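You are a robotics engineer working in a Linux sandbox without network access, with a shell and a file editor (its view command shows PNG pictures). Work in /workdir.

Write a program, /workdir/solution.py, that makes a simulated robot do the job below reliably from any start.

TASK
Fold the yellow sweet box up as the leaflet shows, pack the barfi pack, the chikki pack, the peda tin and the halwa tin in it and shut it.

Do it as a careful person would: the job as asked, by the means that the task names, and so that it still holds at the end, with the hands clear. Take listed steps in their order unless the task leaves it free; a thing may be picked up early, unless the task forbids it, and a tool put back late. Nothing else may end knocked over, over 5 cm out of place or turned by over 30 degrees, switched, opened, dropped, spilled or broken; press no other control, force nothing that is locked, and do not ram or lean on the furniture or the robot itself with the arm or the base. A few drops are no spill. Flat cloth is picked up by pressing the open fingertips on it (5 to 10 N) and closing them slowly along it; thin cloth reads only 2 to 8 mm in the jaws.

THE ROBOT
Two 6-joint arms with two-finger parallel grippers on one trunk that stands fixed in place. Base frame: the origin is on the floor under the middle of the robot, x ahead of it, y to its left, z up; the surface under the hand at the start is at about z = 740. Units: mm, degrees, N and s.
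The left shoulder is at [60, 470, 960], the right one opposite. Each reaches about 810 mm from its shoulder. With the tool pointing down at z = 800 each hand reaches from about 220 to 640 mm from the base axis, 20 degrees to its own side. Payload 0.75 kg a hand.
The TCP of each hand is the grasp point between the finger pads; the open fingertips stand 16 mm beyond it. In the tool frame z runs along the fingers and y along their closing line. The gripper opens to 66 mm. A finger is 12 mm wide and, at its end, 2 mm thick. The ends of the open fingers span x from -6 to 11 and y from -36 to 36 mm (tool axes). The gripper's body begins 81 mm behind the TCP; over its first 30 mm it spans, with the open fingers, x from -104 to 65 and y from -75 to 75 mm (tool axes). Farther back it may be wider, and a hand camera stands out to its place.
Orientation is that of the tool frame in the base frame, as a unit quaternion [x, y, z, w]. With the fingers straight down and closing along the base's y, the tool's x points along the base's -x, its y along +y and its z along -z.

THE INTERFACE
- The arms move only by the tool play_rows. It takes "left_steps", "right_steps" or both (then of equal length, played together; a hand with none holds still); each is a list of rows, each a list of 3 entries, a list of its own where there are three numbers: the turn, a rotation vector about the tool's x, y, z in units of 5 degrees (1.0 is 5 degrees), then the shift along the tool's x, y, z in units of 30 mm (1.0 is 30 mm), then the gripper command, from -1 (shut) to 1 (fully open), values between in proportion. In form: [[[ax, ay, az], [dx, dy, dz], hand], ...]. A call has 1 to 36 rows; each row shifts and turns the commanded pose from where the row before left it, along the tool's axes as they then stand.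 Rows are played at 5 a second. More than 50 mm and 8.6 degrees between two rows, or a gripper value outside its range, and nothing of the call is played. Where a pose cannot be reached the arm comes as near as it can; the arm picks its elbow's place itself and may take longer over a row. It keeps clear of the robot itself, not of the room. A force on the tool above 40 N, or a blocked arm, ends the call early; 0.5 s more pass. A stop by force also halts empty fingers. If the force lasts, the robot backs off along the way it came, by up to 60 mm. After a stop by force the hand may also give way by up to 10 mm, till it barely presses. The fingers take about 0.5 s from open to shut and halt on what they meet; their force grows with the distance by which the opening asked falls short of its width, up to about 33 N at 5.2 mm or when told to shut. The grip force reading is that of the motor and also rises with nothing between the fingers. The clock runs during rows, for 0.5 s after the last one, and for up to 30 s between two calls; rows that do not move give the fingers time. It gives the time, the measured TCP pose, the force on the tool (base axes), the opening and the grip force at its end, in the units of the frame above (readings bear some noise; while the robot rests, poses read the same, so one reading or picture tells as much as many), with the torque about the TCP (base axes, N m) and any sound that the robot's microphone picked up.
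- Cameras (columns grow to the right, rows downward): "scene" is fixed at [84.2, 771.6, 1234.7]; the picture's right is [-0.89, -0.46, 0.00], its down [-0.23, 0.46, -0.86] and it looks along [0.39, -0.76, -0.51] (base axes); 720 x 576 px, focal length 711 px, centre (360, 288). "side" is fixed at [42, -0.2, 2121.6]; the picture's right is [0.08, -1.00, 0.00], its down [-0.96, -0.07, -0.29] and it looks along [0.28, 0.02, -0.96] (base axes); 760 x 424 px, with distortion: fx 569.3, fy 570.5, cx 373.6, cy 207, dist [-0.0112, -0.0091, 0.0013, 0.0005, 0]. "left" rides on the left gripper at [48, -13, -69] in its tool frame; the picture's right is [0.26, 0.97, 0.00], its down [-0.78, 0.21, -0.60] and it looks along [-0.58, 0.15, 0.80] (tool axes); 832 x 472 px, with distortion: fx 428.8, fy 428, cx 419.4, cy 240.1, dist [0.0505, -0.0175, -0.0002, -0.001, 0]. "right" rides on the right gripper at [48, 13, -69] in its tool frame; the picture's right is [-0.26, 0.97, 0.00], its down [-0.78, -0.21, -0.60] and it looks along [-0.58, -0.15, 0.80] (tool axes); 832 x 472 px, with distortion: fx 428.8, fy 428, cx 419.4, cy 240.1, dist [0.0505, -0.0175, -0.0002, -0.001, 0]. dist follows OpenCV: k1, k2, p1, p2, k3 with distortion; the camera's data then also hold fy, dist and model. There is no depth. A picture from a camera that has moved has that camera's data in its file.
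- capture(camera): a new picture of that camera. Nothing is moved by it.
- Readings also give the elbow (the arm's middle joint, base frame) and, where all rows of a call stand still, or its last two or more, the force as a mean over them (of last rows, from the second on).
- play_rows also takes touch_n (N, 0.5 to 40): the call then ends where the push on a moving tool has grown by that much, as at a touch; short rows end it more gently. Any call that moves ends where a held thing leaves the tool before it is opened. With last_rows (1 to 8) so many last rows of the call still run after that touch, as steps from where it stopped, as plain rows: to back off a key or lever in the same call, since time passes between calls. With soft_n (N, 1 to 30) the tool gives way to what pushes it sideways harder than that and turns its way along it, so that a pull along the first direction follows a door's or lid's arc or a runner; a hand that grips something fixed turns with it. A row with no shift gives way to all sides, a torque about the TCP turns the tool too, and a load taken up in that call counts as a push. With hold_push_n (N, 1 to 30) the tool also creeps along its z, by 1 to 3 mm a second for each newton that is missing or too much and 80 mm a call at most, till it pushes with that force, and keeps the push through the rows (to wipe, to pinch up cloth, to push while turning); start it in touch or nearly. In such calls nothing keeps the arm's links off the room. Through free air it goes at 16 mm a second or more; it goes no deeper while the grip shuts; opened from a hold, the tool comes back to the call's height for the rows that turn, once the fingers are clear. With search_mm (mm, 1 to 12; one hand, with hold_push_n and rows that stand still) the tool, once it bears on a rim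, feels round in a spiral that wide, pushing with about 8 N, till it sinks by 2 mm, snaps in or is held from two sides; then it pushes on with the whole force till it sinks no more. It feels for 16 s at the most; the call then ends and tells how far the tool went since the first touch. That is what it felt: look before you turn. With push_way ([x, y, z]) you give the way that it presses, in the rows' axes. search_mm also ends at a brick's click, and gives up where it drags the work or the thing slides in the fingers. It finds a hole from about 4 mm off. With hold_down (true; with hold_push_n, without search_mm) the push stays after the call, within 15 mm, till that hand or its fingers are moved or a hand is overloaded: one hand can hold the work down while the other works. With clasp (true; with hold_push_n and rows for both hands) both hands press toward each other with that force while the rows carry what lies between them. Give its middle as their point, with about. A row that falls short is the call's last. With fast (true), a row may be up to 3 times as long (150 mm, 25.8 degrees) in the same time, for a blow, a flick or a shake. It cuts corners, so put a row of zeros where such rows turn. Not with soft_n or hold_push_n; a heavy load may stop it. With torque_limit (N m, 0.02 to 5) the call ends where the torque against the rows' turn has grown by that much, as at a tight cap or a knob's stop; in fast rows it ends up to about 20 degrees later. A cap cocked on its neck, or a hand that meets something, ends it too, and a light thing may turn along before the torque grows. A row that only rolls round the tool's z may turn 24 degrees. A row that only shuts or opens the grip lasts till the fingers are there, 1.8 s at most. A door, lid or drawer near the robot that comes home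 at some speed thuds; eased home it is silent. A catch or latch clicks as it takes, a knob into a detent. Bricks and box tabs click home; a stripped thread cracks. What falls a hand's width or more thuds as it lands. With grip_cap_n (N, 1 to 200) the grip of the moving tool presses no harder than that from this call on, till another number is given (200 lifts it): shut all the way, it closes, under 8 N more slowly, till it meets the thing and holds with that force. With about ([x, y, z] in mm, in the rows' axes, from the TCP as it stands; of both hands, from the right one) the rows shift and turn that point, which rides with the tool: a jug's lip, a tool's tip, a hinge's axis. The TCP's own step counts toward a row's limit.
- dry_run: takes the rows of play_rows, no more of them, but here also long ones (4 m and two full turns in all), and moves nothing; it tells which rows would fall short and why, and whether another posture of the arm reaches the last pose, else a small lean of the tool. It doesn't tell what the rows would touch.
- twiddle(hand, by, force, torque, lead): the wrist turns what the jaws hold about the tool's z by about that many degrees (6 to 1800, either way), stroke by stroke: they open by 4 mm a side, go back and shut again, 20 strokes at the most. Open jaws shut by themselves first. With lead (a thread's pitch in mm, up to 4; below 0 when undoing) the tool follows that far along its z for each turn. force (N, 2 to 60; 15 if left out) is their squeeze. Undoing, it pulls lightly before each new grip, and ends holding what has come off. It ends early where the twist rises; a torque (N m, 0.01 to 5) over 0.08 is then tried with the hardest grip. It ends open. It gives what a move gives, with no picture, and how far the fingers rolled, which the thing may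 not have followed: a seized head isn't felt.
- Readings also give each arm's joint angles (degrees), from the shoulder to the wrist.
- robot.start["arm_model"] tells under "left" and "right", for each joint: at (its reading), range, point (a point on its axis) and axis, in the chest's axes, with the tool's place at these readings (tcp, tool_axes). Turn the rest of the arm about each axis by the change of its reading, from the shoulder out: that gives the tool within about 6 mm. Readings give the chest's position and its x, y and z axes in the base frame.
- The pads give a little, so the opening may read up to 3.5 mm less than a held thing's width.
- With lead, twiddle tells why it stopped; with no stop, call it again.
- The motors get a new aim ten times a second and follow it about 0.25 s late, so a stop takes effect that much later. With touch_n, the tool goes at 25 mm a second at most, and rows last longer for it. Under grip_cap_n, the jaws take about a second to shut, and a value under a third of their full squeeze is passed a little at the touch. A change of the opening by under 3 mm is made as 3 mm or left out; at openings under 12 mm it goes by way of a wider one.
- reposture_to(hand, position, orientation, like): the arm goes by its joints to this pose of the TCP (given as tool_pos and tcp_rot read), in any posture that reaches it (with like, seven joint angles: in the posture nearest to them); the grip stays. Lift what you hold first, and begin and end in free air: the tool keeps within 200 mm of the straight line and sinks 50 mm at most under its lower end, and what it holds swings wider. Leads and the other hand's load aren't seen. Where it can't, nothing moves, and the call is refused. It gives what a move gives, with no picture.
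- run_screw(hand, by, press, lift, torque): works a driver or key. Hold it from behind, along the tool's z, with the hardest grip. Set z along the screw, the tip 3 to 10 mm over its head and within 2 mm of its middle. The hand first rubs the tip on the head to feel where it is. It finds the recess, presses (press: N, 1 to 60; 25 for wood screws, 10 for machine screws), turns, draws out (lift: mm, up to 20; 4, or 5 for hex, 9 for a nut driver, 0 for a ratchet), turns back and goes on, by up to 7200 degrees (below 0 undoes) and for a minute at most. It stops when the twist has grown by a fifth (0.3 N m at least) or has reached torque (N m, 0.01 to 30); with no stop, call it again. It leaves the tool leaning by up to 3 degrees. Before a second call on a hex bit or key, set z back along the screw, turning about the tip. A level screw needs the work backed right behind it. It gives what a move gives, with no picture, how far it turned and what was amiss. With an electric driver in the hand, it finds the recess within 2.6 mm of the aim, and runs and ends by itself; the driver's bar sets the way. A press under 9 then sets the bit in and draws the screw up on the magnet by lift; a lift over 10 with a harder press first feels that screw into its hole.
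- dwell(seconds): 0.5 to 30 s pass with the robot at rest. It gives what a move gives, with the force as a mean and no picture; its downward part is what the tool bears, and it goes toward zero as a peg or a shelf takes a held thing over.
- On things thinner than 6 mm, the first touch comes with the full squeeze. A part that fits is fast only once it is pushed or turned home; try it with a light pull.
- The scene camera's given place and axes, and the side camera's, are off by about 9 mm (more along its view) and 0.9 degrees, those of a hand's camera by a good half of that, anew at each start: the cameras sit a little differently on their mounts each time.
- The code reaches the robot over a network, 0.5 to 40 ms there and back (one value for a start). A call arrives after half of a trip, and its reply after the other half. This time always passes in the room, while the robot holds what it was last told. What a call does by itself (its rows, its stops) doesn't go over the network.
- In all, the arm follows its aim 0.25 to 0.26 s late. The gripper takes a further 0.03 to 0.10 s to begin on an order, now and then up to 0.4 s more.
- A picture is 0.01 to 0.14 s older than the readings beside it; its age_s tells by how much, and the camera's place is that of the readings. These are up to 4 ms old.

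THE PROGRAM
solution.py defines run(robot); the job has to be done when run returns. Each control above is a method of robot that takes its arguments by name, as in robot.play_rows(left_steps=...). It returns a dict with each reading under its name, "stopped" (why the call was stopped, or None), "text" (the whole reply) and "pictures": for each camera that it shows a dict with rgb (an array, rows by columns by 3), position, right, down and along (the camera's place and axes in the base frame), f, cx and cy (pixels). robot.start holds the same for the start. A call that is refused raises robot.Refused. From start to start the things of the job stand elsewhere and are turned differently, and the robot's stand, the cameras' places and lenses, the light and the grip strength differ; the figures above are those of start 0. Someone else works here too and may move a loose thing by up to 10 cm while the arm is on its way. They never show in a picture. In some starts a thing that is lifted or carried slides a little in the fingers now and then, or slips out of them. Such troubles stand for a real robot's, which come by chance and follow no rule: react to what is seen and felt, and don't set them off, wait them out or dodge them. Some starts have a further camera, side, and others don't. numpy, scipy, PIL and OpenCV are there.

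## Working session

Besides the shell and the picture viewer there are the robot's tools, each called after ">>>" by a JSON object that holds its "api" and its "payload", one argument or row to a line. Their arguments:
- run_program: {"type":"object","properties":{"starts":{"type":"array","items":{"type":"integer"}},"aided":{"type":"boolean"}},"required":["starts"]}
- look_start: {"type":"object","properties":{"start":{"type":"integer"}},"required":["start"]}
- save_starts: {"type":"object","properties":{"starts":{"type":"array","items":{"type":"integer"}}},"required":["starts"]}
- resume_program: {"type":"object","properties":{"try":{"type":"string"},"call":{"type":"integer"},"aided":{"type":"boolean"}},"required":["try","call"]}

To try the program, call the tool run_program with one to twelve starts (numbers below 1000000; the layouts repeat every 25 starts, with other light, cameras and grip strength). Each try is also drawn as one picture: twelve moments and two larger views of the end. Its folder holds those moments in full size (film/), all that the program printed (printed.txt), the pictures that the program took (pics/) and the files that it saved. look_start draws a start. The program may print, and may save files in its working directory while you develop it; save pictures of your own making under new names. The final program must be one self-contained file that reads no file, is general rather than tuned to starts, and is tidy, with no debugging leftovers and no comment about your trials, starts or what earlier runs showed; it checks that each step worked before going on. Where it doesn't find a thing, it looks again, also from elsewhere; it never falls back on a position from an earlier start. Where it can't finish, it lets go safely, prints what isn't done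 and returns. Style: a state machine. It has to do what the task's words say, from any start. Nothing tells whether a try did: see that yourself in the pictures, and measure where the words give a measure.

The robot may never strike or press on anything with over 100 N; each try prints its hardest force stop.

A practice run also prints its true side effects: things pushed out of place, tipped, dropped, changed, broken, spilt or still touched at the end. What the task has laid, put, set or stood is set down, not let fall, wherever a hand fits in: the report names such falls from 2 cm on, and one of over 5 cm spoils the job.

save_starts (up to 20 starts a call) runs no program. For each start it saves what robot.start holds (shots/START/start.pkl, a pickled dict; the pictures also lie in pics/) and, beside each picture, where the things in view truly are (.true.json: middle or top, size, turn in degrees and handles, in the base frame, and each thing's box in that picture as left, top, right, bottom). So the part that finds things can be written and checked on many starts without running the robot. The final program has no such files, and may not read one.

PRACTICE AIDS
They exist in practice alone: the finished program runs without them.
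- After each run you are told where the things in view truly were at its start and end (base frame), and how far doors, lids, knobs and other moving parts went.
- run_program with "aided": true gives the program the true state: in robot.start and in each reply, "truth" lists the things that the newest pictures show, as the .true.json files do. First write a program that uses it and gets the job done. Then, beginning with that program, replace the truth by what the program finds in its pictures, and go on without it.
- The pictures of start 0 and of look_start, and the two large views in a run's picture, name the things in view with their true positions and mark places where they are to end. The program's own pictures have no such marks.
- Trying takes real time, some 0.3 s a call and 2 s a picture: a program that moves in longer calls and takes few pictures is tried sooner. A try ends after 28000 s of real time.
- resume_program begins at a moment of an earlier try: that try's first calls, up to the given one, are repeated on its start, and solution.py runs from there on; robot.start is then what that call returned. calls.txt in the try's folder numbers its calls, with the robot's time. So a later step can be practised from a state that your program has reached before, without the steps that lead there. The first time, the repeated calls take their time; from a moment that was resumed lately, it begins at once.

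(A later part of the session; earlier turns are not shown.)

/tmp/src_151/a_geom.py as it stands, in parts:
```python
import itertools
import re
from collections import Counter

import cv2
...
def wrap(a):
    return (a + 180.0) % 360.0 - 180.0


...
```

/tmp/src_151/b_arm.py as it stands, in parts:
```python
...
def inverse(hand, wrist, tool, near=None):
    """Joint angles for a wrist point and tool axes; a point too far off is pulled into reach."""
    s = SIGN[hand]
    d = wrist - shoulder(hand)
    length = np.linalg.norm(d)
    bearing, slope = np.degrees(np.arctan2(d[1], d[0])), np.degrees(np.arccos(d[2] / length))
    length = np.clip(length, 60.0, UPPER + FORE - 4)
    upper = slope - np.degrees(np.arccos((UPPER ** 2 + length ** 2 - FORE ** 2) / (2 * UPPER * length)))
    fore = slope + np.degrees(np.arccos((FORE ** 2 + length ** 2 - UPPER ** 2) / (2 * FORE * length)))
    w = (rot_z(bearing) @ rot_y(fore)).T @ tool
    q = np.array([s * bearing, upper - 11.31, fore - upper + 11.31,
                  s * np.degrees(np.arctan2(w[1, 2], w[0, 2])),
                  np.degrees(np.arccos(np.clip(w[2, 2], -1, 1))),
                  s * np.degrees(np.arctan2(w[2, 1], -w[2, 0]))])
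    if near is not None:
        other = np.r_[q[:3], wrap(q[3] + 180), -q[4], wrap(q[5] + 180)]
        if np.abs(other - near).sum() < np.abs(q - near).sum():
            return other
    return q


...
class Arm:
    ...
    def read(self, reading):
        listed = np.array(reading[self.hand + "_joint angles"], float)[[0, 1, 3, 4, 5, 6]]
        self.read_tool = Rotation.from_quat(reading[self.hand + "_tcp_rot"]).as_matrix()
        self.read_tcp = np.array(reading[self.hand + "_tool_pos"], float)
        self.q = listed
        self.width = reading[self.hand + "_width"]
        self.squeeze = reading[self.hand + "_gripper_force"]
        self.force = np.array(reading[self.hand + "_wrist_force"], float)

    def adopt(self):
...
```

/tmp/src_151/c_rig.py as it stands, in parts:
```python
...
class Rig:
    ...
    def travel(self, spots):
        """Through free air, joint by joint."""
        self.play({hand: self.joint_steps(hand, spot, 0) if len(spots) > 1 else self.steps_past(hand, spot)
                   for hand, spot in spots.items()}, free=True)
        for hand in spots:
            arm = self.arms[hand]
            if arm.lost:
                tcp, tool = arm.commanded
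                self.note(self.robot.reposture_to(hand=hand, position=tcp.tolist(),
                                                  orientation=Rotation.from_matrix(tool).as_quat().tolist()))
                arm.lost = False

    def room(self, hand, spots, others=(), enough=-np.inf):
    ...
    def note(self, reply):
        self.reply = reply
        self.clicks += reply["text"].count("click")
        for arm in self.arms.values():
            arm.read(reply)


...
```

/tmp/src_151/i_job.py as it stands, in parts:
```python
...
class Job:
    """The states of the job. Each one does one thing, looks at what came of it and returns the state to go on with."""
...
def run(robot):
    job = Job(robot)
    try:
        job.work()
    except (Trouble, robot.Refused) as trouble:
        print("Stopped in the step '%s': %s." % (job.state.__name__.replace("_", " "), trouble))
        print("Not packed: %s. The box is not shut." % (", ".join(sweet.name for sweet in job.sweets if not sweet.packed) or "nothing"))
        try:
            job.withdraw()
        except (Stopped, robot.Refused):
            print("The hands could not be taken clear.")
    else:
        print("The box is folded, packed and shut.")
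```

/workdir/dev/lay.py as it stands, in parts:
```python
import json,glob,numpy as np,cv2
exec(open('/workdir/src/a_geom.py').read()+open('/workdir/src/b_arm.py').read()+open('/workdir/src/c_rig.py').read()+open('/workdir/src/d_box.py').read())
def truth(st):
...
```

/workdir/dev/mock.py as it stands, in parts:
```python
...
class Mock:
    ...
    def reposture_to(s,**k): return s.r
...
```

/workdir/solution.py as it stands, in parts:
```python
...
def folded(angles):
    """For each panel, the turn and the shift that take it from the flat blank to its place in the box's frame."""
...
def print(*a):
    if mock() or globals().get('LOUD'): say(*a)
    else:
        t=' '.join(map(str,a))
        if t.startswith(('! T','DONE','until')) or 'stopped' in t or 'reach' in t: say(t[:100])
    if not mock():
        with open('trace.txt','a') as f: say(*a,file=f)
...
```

```bash
cd /workdir; cat src/h_porter.py; cat dev/mk.sh; cat dev/x4.py
```

```text
class Porter:
    """Takes the sweets from place to place."""

    def __init__(self, hands, eyes, sweets, leaflet):
        self.hands, self.rig, self.eyes, self.sweets, self.leaflet = hands, hands.rig, eyes, sweets, leaflet

    def obstacles(self, sweet):
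        """Points of all that stands up from the table, but for that sweet."""
        box = self.hands.surface()
        return np.vstack([box[box[:, 2] > TABLE + 6], self.leaflet, [0, 0, 0]] + [each.surface() for each in self.sweets if each is not sweet])

    @staticmethod
    def grasp(sweet, pose, place, yaw, floor=0.0):
        tool = rot_z(yaw) @ attitude(*pose)
        return Spot(np.r_[place, TABLE + floor + sweet.height / 2] + (sweet.height / 2 - 6) * tool[:, 2], tool, sweet.width)

    def plan(self, sweet, goals, leans, floor, yaw_step=30, least=0.0):
        """The hand's spots for taking the sweet and for leaving it at one of the goals (place and heading); or None."""
        obstacles = self.obstacles(sweet)

        def ends(choice):
            pose, yaw, goal = choice
            return self.grasp(sweet, pose, sweet.place, yaw), self.grasp(sweet, pose, *goal, floor)

        def spots(choice):
            start, end = ends(choice)
            yield from (start.but(UP * lift, 66) for lift in (0, 40, 90))
            yield from (end.but(opening=0), end.but(UP * 70))
            yield from self.route(sweet, start, end, obstacles)

        yaws = range(0, 360, yaw_step) if sweet.round else (sweet.yaw, sweet.yaw + 180)
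        choices = [((along, across, facing), yaw, (place, yaw if turned is None else turned)) for along, across in leans
                   for place, turned in goals for yaw in sorted(yaws, key=lambda yaw: abs(wrap(yaw - (turned or 0))))
                   for facing in (180, 0)]
        choice = self.rig.choose(hand_for(sweet.place), spots, choices, [obstacles], least, 4.9)
        return choice and (*ends(choice), choice[2][0], choice[2][1] - choice[1])

    @staticmethod
    def route(sweet, start, end, obstacles, bow=0):
        """Spots along which the held sweet goes from above its start to above its end, no higher than it must.
        With a bow, the way goes out ahead first, as far as the leaflet allows."""
        spots, lifts = [], []
        for part in np.linspace(0, 1, start.rows_to(end, 25.0) + 1 + bow // 50):
            spot = start.towards(end, part)
            spot = spot.but((np.clip(LEAFLET - 65 - spot.tip[0], 0, bow * min(3 * part, 1 - part)), 0, 0))
            away = np.linalg.norm(obstacles[:, :2] - spot.tip[:2], axis=1)
            lift = np.max(1.08 * (obstacles[away < sweet.radius + 14, 2] - TABLE) + 9, initial=18)
            while spot.but(lift * UP).distance(np.vstack([obstacles[away < 200], [0, 0, 0]])) < 10:
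                lift += 10
            spots.append(spot)
            lifts.append(lift)
        return [spot.but(max(lifts[max(k - 1, 0):k + 2]) * UP) for k, spot in enumerate(spots)]

    def lowest_route(self, hand, sweet, start, end):
        """Round the raised lid rather than over it, if the arm has room for that."""
        obstacles = self.obstacles(sweet)
        routes = {bow: self.route(sweet, start, end, obstacles, bow) for bow in (0, 150, 220, 300, 400, 550, 700)}
        bows = sorted(routes, key=lambda bow: max(spot.tip[2] for spot in routes[bow]) + bow / 30)
        return next(routes[bow] for bow in bows if not bow or self.rig.room(hand, routes[bow], [obstacles]) > 0)

    def carry(self, sweet, plan, aside=np.zeros(3)):
        """Picks the sweet up and sets it down as planned; it comes down that far aside until it is just above the other sweets."""
        rig, hand, (start, end, place, turn) = self.rig, hand_for(sweet.place), plan
        self.hands.approach(hand, start.but(36 * UP, 66))
        start = start.but(self.offset(hand, sweet))
        rig.go(hand, start.but(24 * UP, 66), start.but(opening=66), step=6)
        if rig.actual(hand).tip[2] > start.tip[2] + 7:
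            raise Stopped("the fingers came down on something")
        rig.go(hand, start.but(opening=0), start.but(opening=0), grip_cap_n=12)
        if not self.holds(hand, sweet):
            raise Stopped("the fingers missed the " + sweet.name)
        end = end.but(UP * (rig.actual(hand).tip[2] - start.tip[2]))
        sweet.held_by = hand
        route = self.lowest_route(hand, sweet, start, end.but(aside))
        rig.go(hand, *[spot.but(opening=0) for spot in route], step=26, free=True, loaded=True)
        if not self.holds(hand, sweet):
            raise Stopped("the " + sweet.name + " slipped out")
        sweet.place, sweet.yaw = place, sweet.yaw + turn
        if aside.any():
            rig.go(hand, end.but(aside + 28 * UP, 0), end.but(27 * UP, 0), step=12)
        rig.go(hand, end.but(14 * UP, 0), step=12, free=True)
        rig.go(hand, end.but(opening=0), end.but(opening=0, push=-2.5 * UP), step=4)
        self.release(sweet, end)

    def offset(self, hand, sweet):
        """How far the sweet is from its known place, as the hand above it sees it; nothing if too little of it shows from here."""
        for miss, pose in sweet.finds(self.eyes.take(hand)):
            if np.linalg.norm(pose[:2] - sweet.place) < 13 and (sweet.round or abs(wrap(2 * (pose[2] - sweet.yaw))) < 20):
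                return np.r_[pose[:2] - sweet.place, 0] * (miss < 2.4)
        if np.linalg.norm(sweet.place - sweet.missed_at) < 6:      # it has been found at this very place again since
            return np.zeros(3)
        sweet.missed_at = sweet.place
        raise Stopped("the " + sweet.name + " is no longer where it was seen")

    def holds(self, hand, sweet):
        return sweet.width - 9 < self.rig.arms[hand].width < sweet.width + 9

    def release(self, sweet, spot):
        hand, sweet.held_by = sweet.held_by, None
        opened = spot.but(opening=self.rig.arms[hand].width + 8)
        self.rig.go(hand, opened, opened, opened.but(UP * max(0.0, TABLE + 75 - spot.tip[2])), step=10, grip_cap_n=200)

    def set_down(self, sweet):
        """After a stop: lowers the sweet where it is, if it is still in the fingers, until it rests on something."""
        rig, hand = self.rig, sweet.held_by
        spot = rig.actual(hand).but(opening=0)
        sweet.place = spot.tip[:2]
        while self.holds(hand, sweet) and rig.actual(hand).tip[2] < spot.tip[2] + 4 and spot.tip[2] > TABLE + 3:
            spot = spot.but(-UP * min(8.0, spot.tip[2] - TABLE - 2))
            rig.go(hand, spot, step=4)
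        self.release(sweet, rig.actual(hand))

    def draw_in(self, sweet, goal):
        """Slides a sweet that no grasp reaches some way towards the goal, with the shut fingers over its far edge or on its top."""
        rig, hand = self.rig, hand_for(sweet.place)
        top = np.r_[sweet.place, TABLE + sweet.height]
        way = np.r_[goal - sweet.place, 0] / np.linalg.norm(goal - sweet.place)
        bearing = np.degrees(np.arctan2(way[1], way[0]))

        def spot(pose, drawn, lift, push=(0, 0, 0)):
            return Spot(top + (drawn - pose[0]) * way + lift * UP, rot_z(bearing) @ attitude(*pose[1:]), 0, push)

        pose = rig.choose(hand, lambda pose: [spot(pose, 0, 0), spot(pose, 0, 65), spot(pose, 90, 0)],
                          [(beyond, lean, across, 0) for beyond in (sweet.radius + 10, 0) for across in (0, 15, -15, 30, -30)
                           for lean in (20, 30, 40, 50)], [self.obstacles(sweet)], ample=0.0)
        self.hands.approach(hand, spot(pose, 0, 10))
        rig.go(hand, spot(pose, 0, 0), spot(pose, 0, -3, -4 * UP), spot(pose, 90, -3, -4 * UP), spot(pose, 90, 15), step=6)
        sweet.place = sweet.place + 80 * way[:2]


def hand_for(place):
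    return "left" if place[1] > 0 else "right"
#!/bin/sh
# mk.sh "python lines to append"  -> dev build
cd /workdir && (cat src/*.py dev/x4.py; printf '%s\n' "$1") > solution.py && python3 -m py_compile solution.py


# ================================================================ DEV ONLY
import pickle, sys, os, io, time, traceback
np.set_printoptions(precision=1, suppress=True, linewidth=220)
def mock(): return 'MOCK' in globals()
say=print
def print(*a):
    if mock() or globals().get('LOUD'): say(*a)
    else:
        t=' '.join(map(str,a))
        if t.startswith(('! T','DONE','until')) or 'stopped' in t or 'reach' in t: say(t[:100])
    if not mock():
        with open('trace.txt','a') as f: say(*a,file=f)
TN={'front':'front wall','top':'wall top','inner':'inner wall','back':'back wall','lid':'lid','flap':'lid flap'}
def truth_name(n,ls):
    if n in TN: return TN[n]
    side,part=n.split(' ',1); return ('right ' if (side=='far')==(ls>0) else 'left ')+part.replace('wing','lid wing')
AB=lambda n:''.join(w[0] for w in n.split()) if ' ' in n else n[:2]
class Proxy:
    def __init__(s,robot): s.r=robot; s.start=robot.start; s.Refused=robot.Refused; s.n=0; s.T={}; s.fresh=set(); s.take(robot.start); s.pics=[]
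    def take(s,r):
        for t in r.get('truth',[]):
            n=t['name'].replace('yellow sweet box','').strip() or 'box'; s.T[n]=t; s.fresh.add(n)
    def __getattr__(s,name):
        def call(**k):
            r=getattr(s.r,name)(**k); s.n+=1; s.take(r)
            extra=[l for l in r.get('text','').split('\n') if l and not l.startswith(('left_','right_','time_s','chest','truth','stops so far','left joints','right joints'))] if name!='capture' else []
            fr=[f.name for f in traceback.extract_stack()[-9:-1] if f.name not in ('play','move','go','run','work','call','note')][-3:]
            if not mock():
                if extra: print(s.n,fr[-1],'>>',' | '.join(e[:110] for e in extra))
                with open('log.txt','a') as f: f.write('%d %s %s %s\n'%(s.n,name[:4],'.'.join(fr),' '.join('%s F%s w%.0f g%.0f'%(h[0],np.round(r[h+'_wrist_force']).astype(int),r[h+'_width'],r[h+'_gripper_force']) for h in HANDS) if name!='capture' else k))
            return r
        return call
_play=Rig.play
def play(s,steps,free=False,**o):
    d=zmin=mg=xmin=lf=bx=1e9
    for i in range(max(len(p) for p in steps.values())):
        T={}
        for h,a in s.arms.items():
            q,op,_=steps[h][min(i,len(steps[h])-1)] if h in steps else (a.aim,a.opening,0)
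            T[h]=Spot(*a.tip(q),op); mg=min(mg,joint_room(q))
        for h,g in (HANDS,HANDS[::-1]):
            X=T[h].points(); d=min(d,T[g].distance(X)); zmin=min(zmin,X[48:,2].min()-TABLE); xmin=min(xmin,X[:,0].min())
            if JOB.porter and len(JOB.porter.leaflet): lf=min(lf,T[h].distance(JOB.porter.leaflet))
    if d<6 or zmin<8 or mg<-4.5 or xmin<170 or lf<10: print('  !call %d hands %.0f table %.0f margin %.0f x %.0f leaflet %.0f'%(s.robot.n+1,d,zmin,mg,xmin,lf),*[f.name for f in traceback.extract_stack()[-6:-1] if f.name not in ('move','go')][-3:])
    try: _play(s,steps,free and not mock(),**o)
    finally:
        if mock():
            for h in steps: s.arms[h].q=s.arms[h].aim.copy(); s.arms[h].width=max(9,s.arms[h].opening)
            s.clicks=2
        else:
            with open('log.txt','a') as f: f.write('      '+' '.join('%s e%s'%(h[0],((s.actual(h).tip-Spot(*s.arms[h].tip(steps[h][-1][0]),0).tip)@(JOB.hands.frame.axes if JOB.hands else np.eye(3))).round(1)) for h in steps)+'\n')
Rig.play=play
def snapshot(job):
    rig=job.rig
    return dict(arms={h:dict(a.__dict__) for h,a in rig.arms.items()},clicks=rig.clicks,eyes={k:v for k,v in job.eyes.__dict__.items() if k!='rig'},
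        frame=job.hands and (*job.hands.frame.origin[:2],job.hands.frame.yaw,job.hands.frame.lid_side),angles=job.hands and dict(job.hands.angles),porter=job.porter and job.porter.leaflet,
        sweets=[(w.place,w.yaw,w.packed) for w in job.sweets],tries=dict(job.tries),doubts=dict(job.doubts),fold_to=dict(job.fold_to),locked=job.locked,table_ends=job.table_ends,state=job.state.__name__,n=rig.robot.n,T=rig.robot.T)
def restore(job,d):
    for h in HANDS: job.rig.arms[h].__dict__.update(d['arms'][h])
    job.rig.clicks=d['clicks']; job.eyes.__dict__.update(d['eyes']); job.rig.robot.n=d['n']; job.rig.robot.T=dict(d['T'],**job.rig.robot.T)
    if d['frame']: job.hands=Hands(job.rig,Frame(*d['frame'])); job.hands.angles=d['angles']; job.last_seen=dict(d['angles'])
    if d['porter'] is not None: job.porter=Porter(job.hands,job.eyes,job.sweets,d['porter'])
    for w,x in zip(job.sweets,d['sweets']): w.place,w.yaw,w.packed=x
    job.tries=Counter(d['tries']); job.doubts=d['doubts']; job.fold_to=d['fold_to']; job.locked=d.get('locked',()); job.table_ends=d.get('table_ends',{-1:350,1:350}); job.state=getattr(job,d['state'])
def true_frame(T,ls):
    b=T['box']; return Frame(b['centre'][0],b['centre'][1],b['yaw'] if ls>0 else wrap(b['yaw']+180),ls)
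class Done(Exception): pass
class Dev(Job):
    shown={}
    def __setattr__(s,k,v):
        s.__dict__[k]=v
        if k=='state' and v and 'locked' in s.__dict__ and not mock():
            pickle.dump(snapshot(s),open('st%03d.pkl'%s.rig.robot.n,'wb'))
            if v.__name__!=s.shown.get('state'): s.shown['state']=v.__name__; print(s.rig.robot.n,'==',v.__name__,'t=%.0f'%s.rig.reply['time_s'])
        if k=='state' and v and v.__name__==globals().get('UNTIL'): raise Done
    def fit(s,views):
        h=s.hands; before=dict(frame=(*h.frame.origin[:2],h.frame.yaw,h.frame.lid_side),angles=dict(h.angles),doubts=dict(s.doubts),last_seen=dict(s.last_seen),locked=s.locked)
        fit=Job.fit(s,views); f,a=fit.box(); R=s.rig.robot; T=R.T; out=[]
        pickle.dump(dict(before,views=[v.raw for v in views],T=T,fresh=R.fresh),open('look%03d.pkl'%R.n,'wb'))
        for n in CREASES:
            t=T.get(truth_name(n,f.lid_side),{}).get('now') if truth_name(n,f.lid_side) in R.fresh else None
            if abs(a[n]-s.shown.get(n,0))>3 or (t is not None and abs(a[n]-t)>3 and abs(a[n]-t-s.shown.get(n+'e',0))>2):
                s.shown[n]=a[n]; out.append('%s=%.0f'%(AB(n),a[n])+('' if t is None else '(%.0f)'%t)); s.shown[n+'e']=0 if t is None else a[n]-t
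        e=''
        if 'box' in T: g=true_frame(T,f.lid_side); e='e%.1f,%.1f,%.1f'%(*(f.origin-g.origin)[:2],f.yaw-g.yaw)+(' tilt%d'%T['box']['tilt'] if T['box']['tilt'] else '')
        print(R.n,'look %.2f [%.0f %.0f %.0f]'%(fit.agreement,*f.origin[:2],f.yaw),e,*out); R.fresh=set()
        if globals().get('STRICT',1) and (fit.agreement<0.5 or T.get('box',{}).get('tilt',0)>8): raise Done
        return fit
    def recover(s,n):
        Job.recover(s,n); s.state=s.state
    def peer(s,sweet,place,distance):
        F=Job.peer(s,sweet,place,distance); t=s.rig.robot.T.get(sweet.name)
        pickle.dump(dict(view=LAST[0],name=sweet.name,T=s.rig.robot.T),open('peer%03d.pkl'%s.rig.robot.n,'wb'))
        print(s.rig.robot.n,'peer',sweet.name[:5],place.round(),*['%.1f:%s'%(m,x.round()) for m,x in F[:2]],*(['e',F[0][1][:2]-t['centre'][:2],'' if sweet.round else round(wrap(2*(F[0][1][2]-t['yaw']))/2),'z',t['centre'][2]-740,'t',t['tilt']] if F and t else []))
        return F
_st=Porter.offset
def still(s,hand,sweet):
    F=sweet.finds(s.eyes.take(hand)); pickle.dump(dict(view=LAST[0],name=sweet.name,T=s.rig.robot.T),open('peer%03d.pkl'%s.rig.robot.n,'wb'))
    print(s.rig.robot.n,'above',sweet.name[:5],*['%.1f:%s %.0f'%(m,x[:2]-sweet.place,wrap(2*(x[2]-sweet.yaw))/2) for m,x in F[:2]]); return _st(s,hand,sweet)
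Porter.offset=still
_init=Stopped.__init__
def sinit(s,*a):
    _init(s,*a)
    if not a[0].startswith(('stopped','a pose')): print(JOB.rig.robot.n,'stopped:',a[0])
Stopped.__init__=sinit
LAST=[None]
_view=Eyes.view
def view(s,name,picture,doubt):
    v=_view(s,name,picture,doubt); p=dict(picture,rgb=cv2.imencode('.png',picture['rgb'])[1]); v.raw=LAST[0]=(p,v.position,v.axes,doubt,np.packbits(v.hidden)); return v
Eyes.view=view
class Mocked(Job):
    def fit(s,views):
        class F:
            agreement=1
            def box(_): return s.hands.frame,s.hands.angles
        s.rig.clicks=1; return F()
    def peer(s,sweet,place,distance):
        sweet.finds=lambda *a:[(0,np.r_[sweet.place,sweet.yaw])]; return Job.peer(s,sweet,place,distance)
    def find_blank(s):
        s.stand_aside(HANDS); T=s.rig.robot.T; s.hands=Hands(s.rig,true_frame(T,1 if abs(T['box']['yaw'])<90 else -1)); s.eyes.take=lambda *a:None
        for w in s.sweets: w.place,w.yaw=np.array(T[w.name]['centre'][:2]),T[w.name]['yaw']
        for h in HANDS:
            for spot in s.eyes.survey(h,s.hands.frame,14): s.rig.travel({h:spot})
            s.stand_aside([h])
        p=s.rig.robot.start['pictures']['scene']; s.porter=Porter(s.hands,s.eyes,s.sweets,find_leaflet(View(p,np.array(p['position'],float),camera_axes(p),(1,1)))); s.porter.holds=lambda *a:True; s.porter.offset=lambda *a:np.zeros(3); s.porter.release=lambda w,spot,r=s.porter.release:(setattr(s.rig.arms[w.held_by],'width',w.width),r(w,spot))
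        return s.view_sweets
    def put_by(s,w): a=w.place; Job.put_by(s,w); print('pick put_by',s.state.__name__,w.name,a,w.place,'intr',s.intrusions(w,[a,w.place]))
def run(robot):
    global JOB
    if 'RESUME' in globals() and not mock(): Eyes.__init__=lambda s,rig:setattr(s,'rig',rig)
    JOB=job=(Mocked if mock() else Dev)(Proxy(robot))
    if 'RESUME' in globals() and not mock(): restore(job,min((pickle.load(open(f if f[0]=='/' else '/workdir/runs/%s/st%03d.pkl'%(f.split(':')[0],int(f.split(':')[1])),'rb')) for f in RESUME.split()),key=lambda d:sum(np.abs(d['arms'][h]['q']-job.rig.arms[h].q).sum() for h in HANDS)))
    if 'prepare' in globals(): prepare(job)
    try: job.work(); print('DONE',job.rig.robot.n,'t=%.0f'%job.rig.reply['time_s'],{k:v for k,v in job.tries.items() if v>1})
    except Done: print('until',job.rig.robot.n)
    except Trouble as t: print('! TROUBLE',t); job.withdraw()
def tr(job,*names,cams=('scene','left','right')):
    R=job.rig.robot; R.fresh=set(); N=[truth_name(n,job.hands.frame.lid_side) for n in names]
    for cam in cams:
        R.capture(camera=cam)
        if all(n in R.fresh for n in N): break
    return ' '.join('%s=%.0f%s'%(AB(a),R.T[n]['now'],'' if n in R.fresh else '?') for a,n in zip(names,N))
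def once(job,f):
    def exp():
        try: f()
        except Stopped as e: say('STOP',str(e)[:80])
    job.state=exp
```

```bash
cd /workdir; cp -r src /tmp/src_152pre; python3 - <<'E'
import re
def sub(f,a,b):
    s=open(f).read(); assert s.count(a)==1,(f,a,s.count(a)); open(f,'w').write(s.replace(a,b))
sub('src/b_arm.py','''        listed = np.array(reading[self.hand + "_joint angles"], float)[[0, 1, 3, 4, 5, 6]]
''','''        self.q = np.array(reading[self.hand + "_joint angles"], float)[[0, 1, 3, 4, 5, 6]]       # the third one listed is fixed
''')
sub('src/b_arm.py','''        self.q = listed
''','')
sub('src/b_arm.py','''        self.squeeze = reading[self.hand + "_gripper_force"]
        self.force = np.array(reading[self.hand + "_wrist_force"], float)
''','')
sub('src/b_arm.py','''        other = np.r_[q[:3], wrap(q[3] + 180), -q[4], wrap(q[5] + 180)]
        if np.abs(other - near).sum() < np.abs(q - near).sum():
            return other
''','''        flipped = np.r_[q[:3], wrap(q[3] + 180), -q[4], wrap(q[5] + 180)]
        if np.abs(flipped - near).sum() < np.abs(q - near).sum():
            return flipped
''')
sub('src/c_rig.py','''                self.note(self.robot.reposture_to(hand=hand, position=tcp.tolist(),
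                                                  orientation=Rotation.from_matrix(tool).as_quat().tolist()))
                arm.lost = False
''','''                with suppress(self.robot.Refused):      # then it is tried again after the next way
                    self.note(self.robot.reposture_to(hand=hand, position=tcp.tolist(),
                                                      orientation=Rotation.from_matrix(tool).as_quat().tolist()))
                    arm.lost = False
''')
sub('src/a_geom.py','''import itertools
import re
from collections import Counter
''','''"""Folds the sweet box up as its leaflet shows, packs the four sweets in it and shuts it.

A model of the creased blank is fitted to the cameras' pictures. It first tells how far the arms are off their readings,
and after each step where the box stands and how far each crease is folded. The states are the methods of Job.
Units: mm, degrees and N.
"""
import itertools
import re
from collections import Counter
from contextlib import suppress
''')
sub('src/i_job.py','''    except (Trouble, robot.Refused) as trouble:
''','''    except Exception as trouble:
''')
E
head -12 src/a_geom.py; grep -n "\.force\b\|\.squeeze" src/*.py; cat src/*.py > solution.py; python3 -m py_compile solution.py; python3 -m pyflakes solution.py 2>&1 | head; python3 - <<'E'
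import ast,re,collections
s=open('/workdir/solution.py').read()
t=ast.parse(s)
names=collections.Counter(re.findall(r'[A-Za-z_][A-Za-z_0-9]*',s))
for n in ast.walk(t):
    if isinstance(n,(ast.FunctionDef,ast.ClassDef)) and names[n.name]<2: print('unused def',n.name)
    if isinstance(n,ast.Attribute) and isinstance(n.ctx,ast.Store):
        loads=[m for m in ast.walk(t) if isinstance(m,ast.Attribute) and m.attr==n.attr and isinstance(m.ctx,ast.Load)]
        if not loads: print('unused attr',n.attr,n.lineno)
for f in ast.walk(t):
    if isinstance(f,ast.FunctionDef):
        st={n.id for n in ast.walk(f) if isinstance(n,ast.Name) and isinstance(n.ctx,ast.Store)}|{a.arg for a in f.args.args}
        ld={n.id for n in ast.walk(f) if isinstance(n,ast.Name) and isinstance(n.ctx,ast.Load)}
        u=st-ld-{'_','self'}
        if u: print('unused local',f.name,u)
for n in t.body:
    if isinstance(n,ast.Assign):
        for m in ast.walk(n):
            if isinstance(m,ast.Name) and isinstance(m.ctx,ast.Store) and names[m.id]<2: print('unused global',m.id)
print(max(map(len,s.split('\n'))), len(s.split('\n')))
E
```

```text
"""Folds the sweet box up as its leaflet shows, packs the four sweets in it and shuts it.

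A model of the creased blank is fitted to the cameras' pictures. It first tells how far the arms are off their readings,
and after each step where the box stands and how far each crease is folded. The states are the methods of Job.
Units: mm, degrees and N.
"""
import itertools
import re
from collections import Counter
from contextlib import suppress

import cv2
python3.13: No module named pyflakes
150 1917
```

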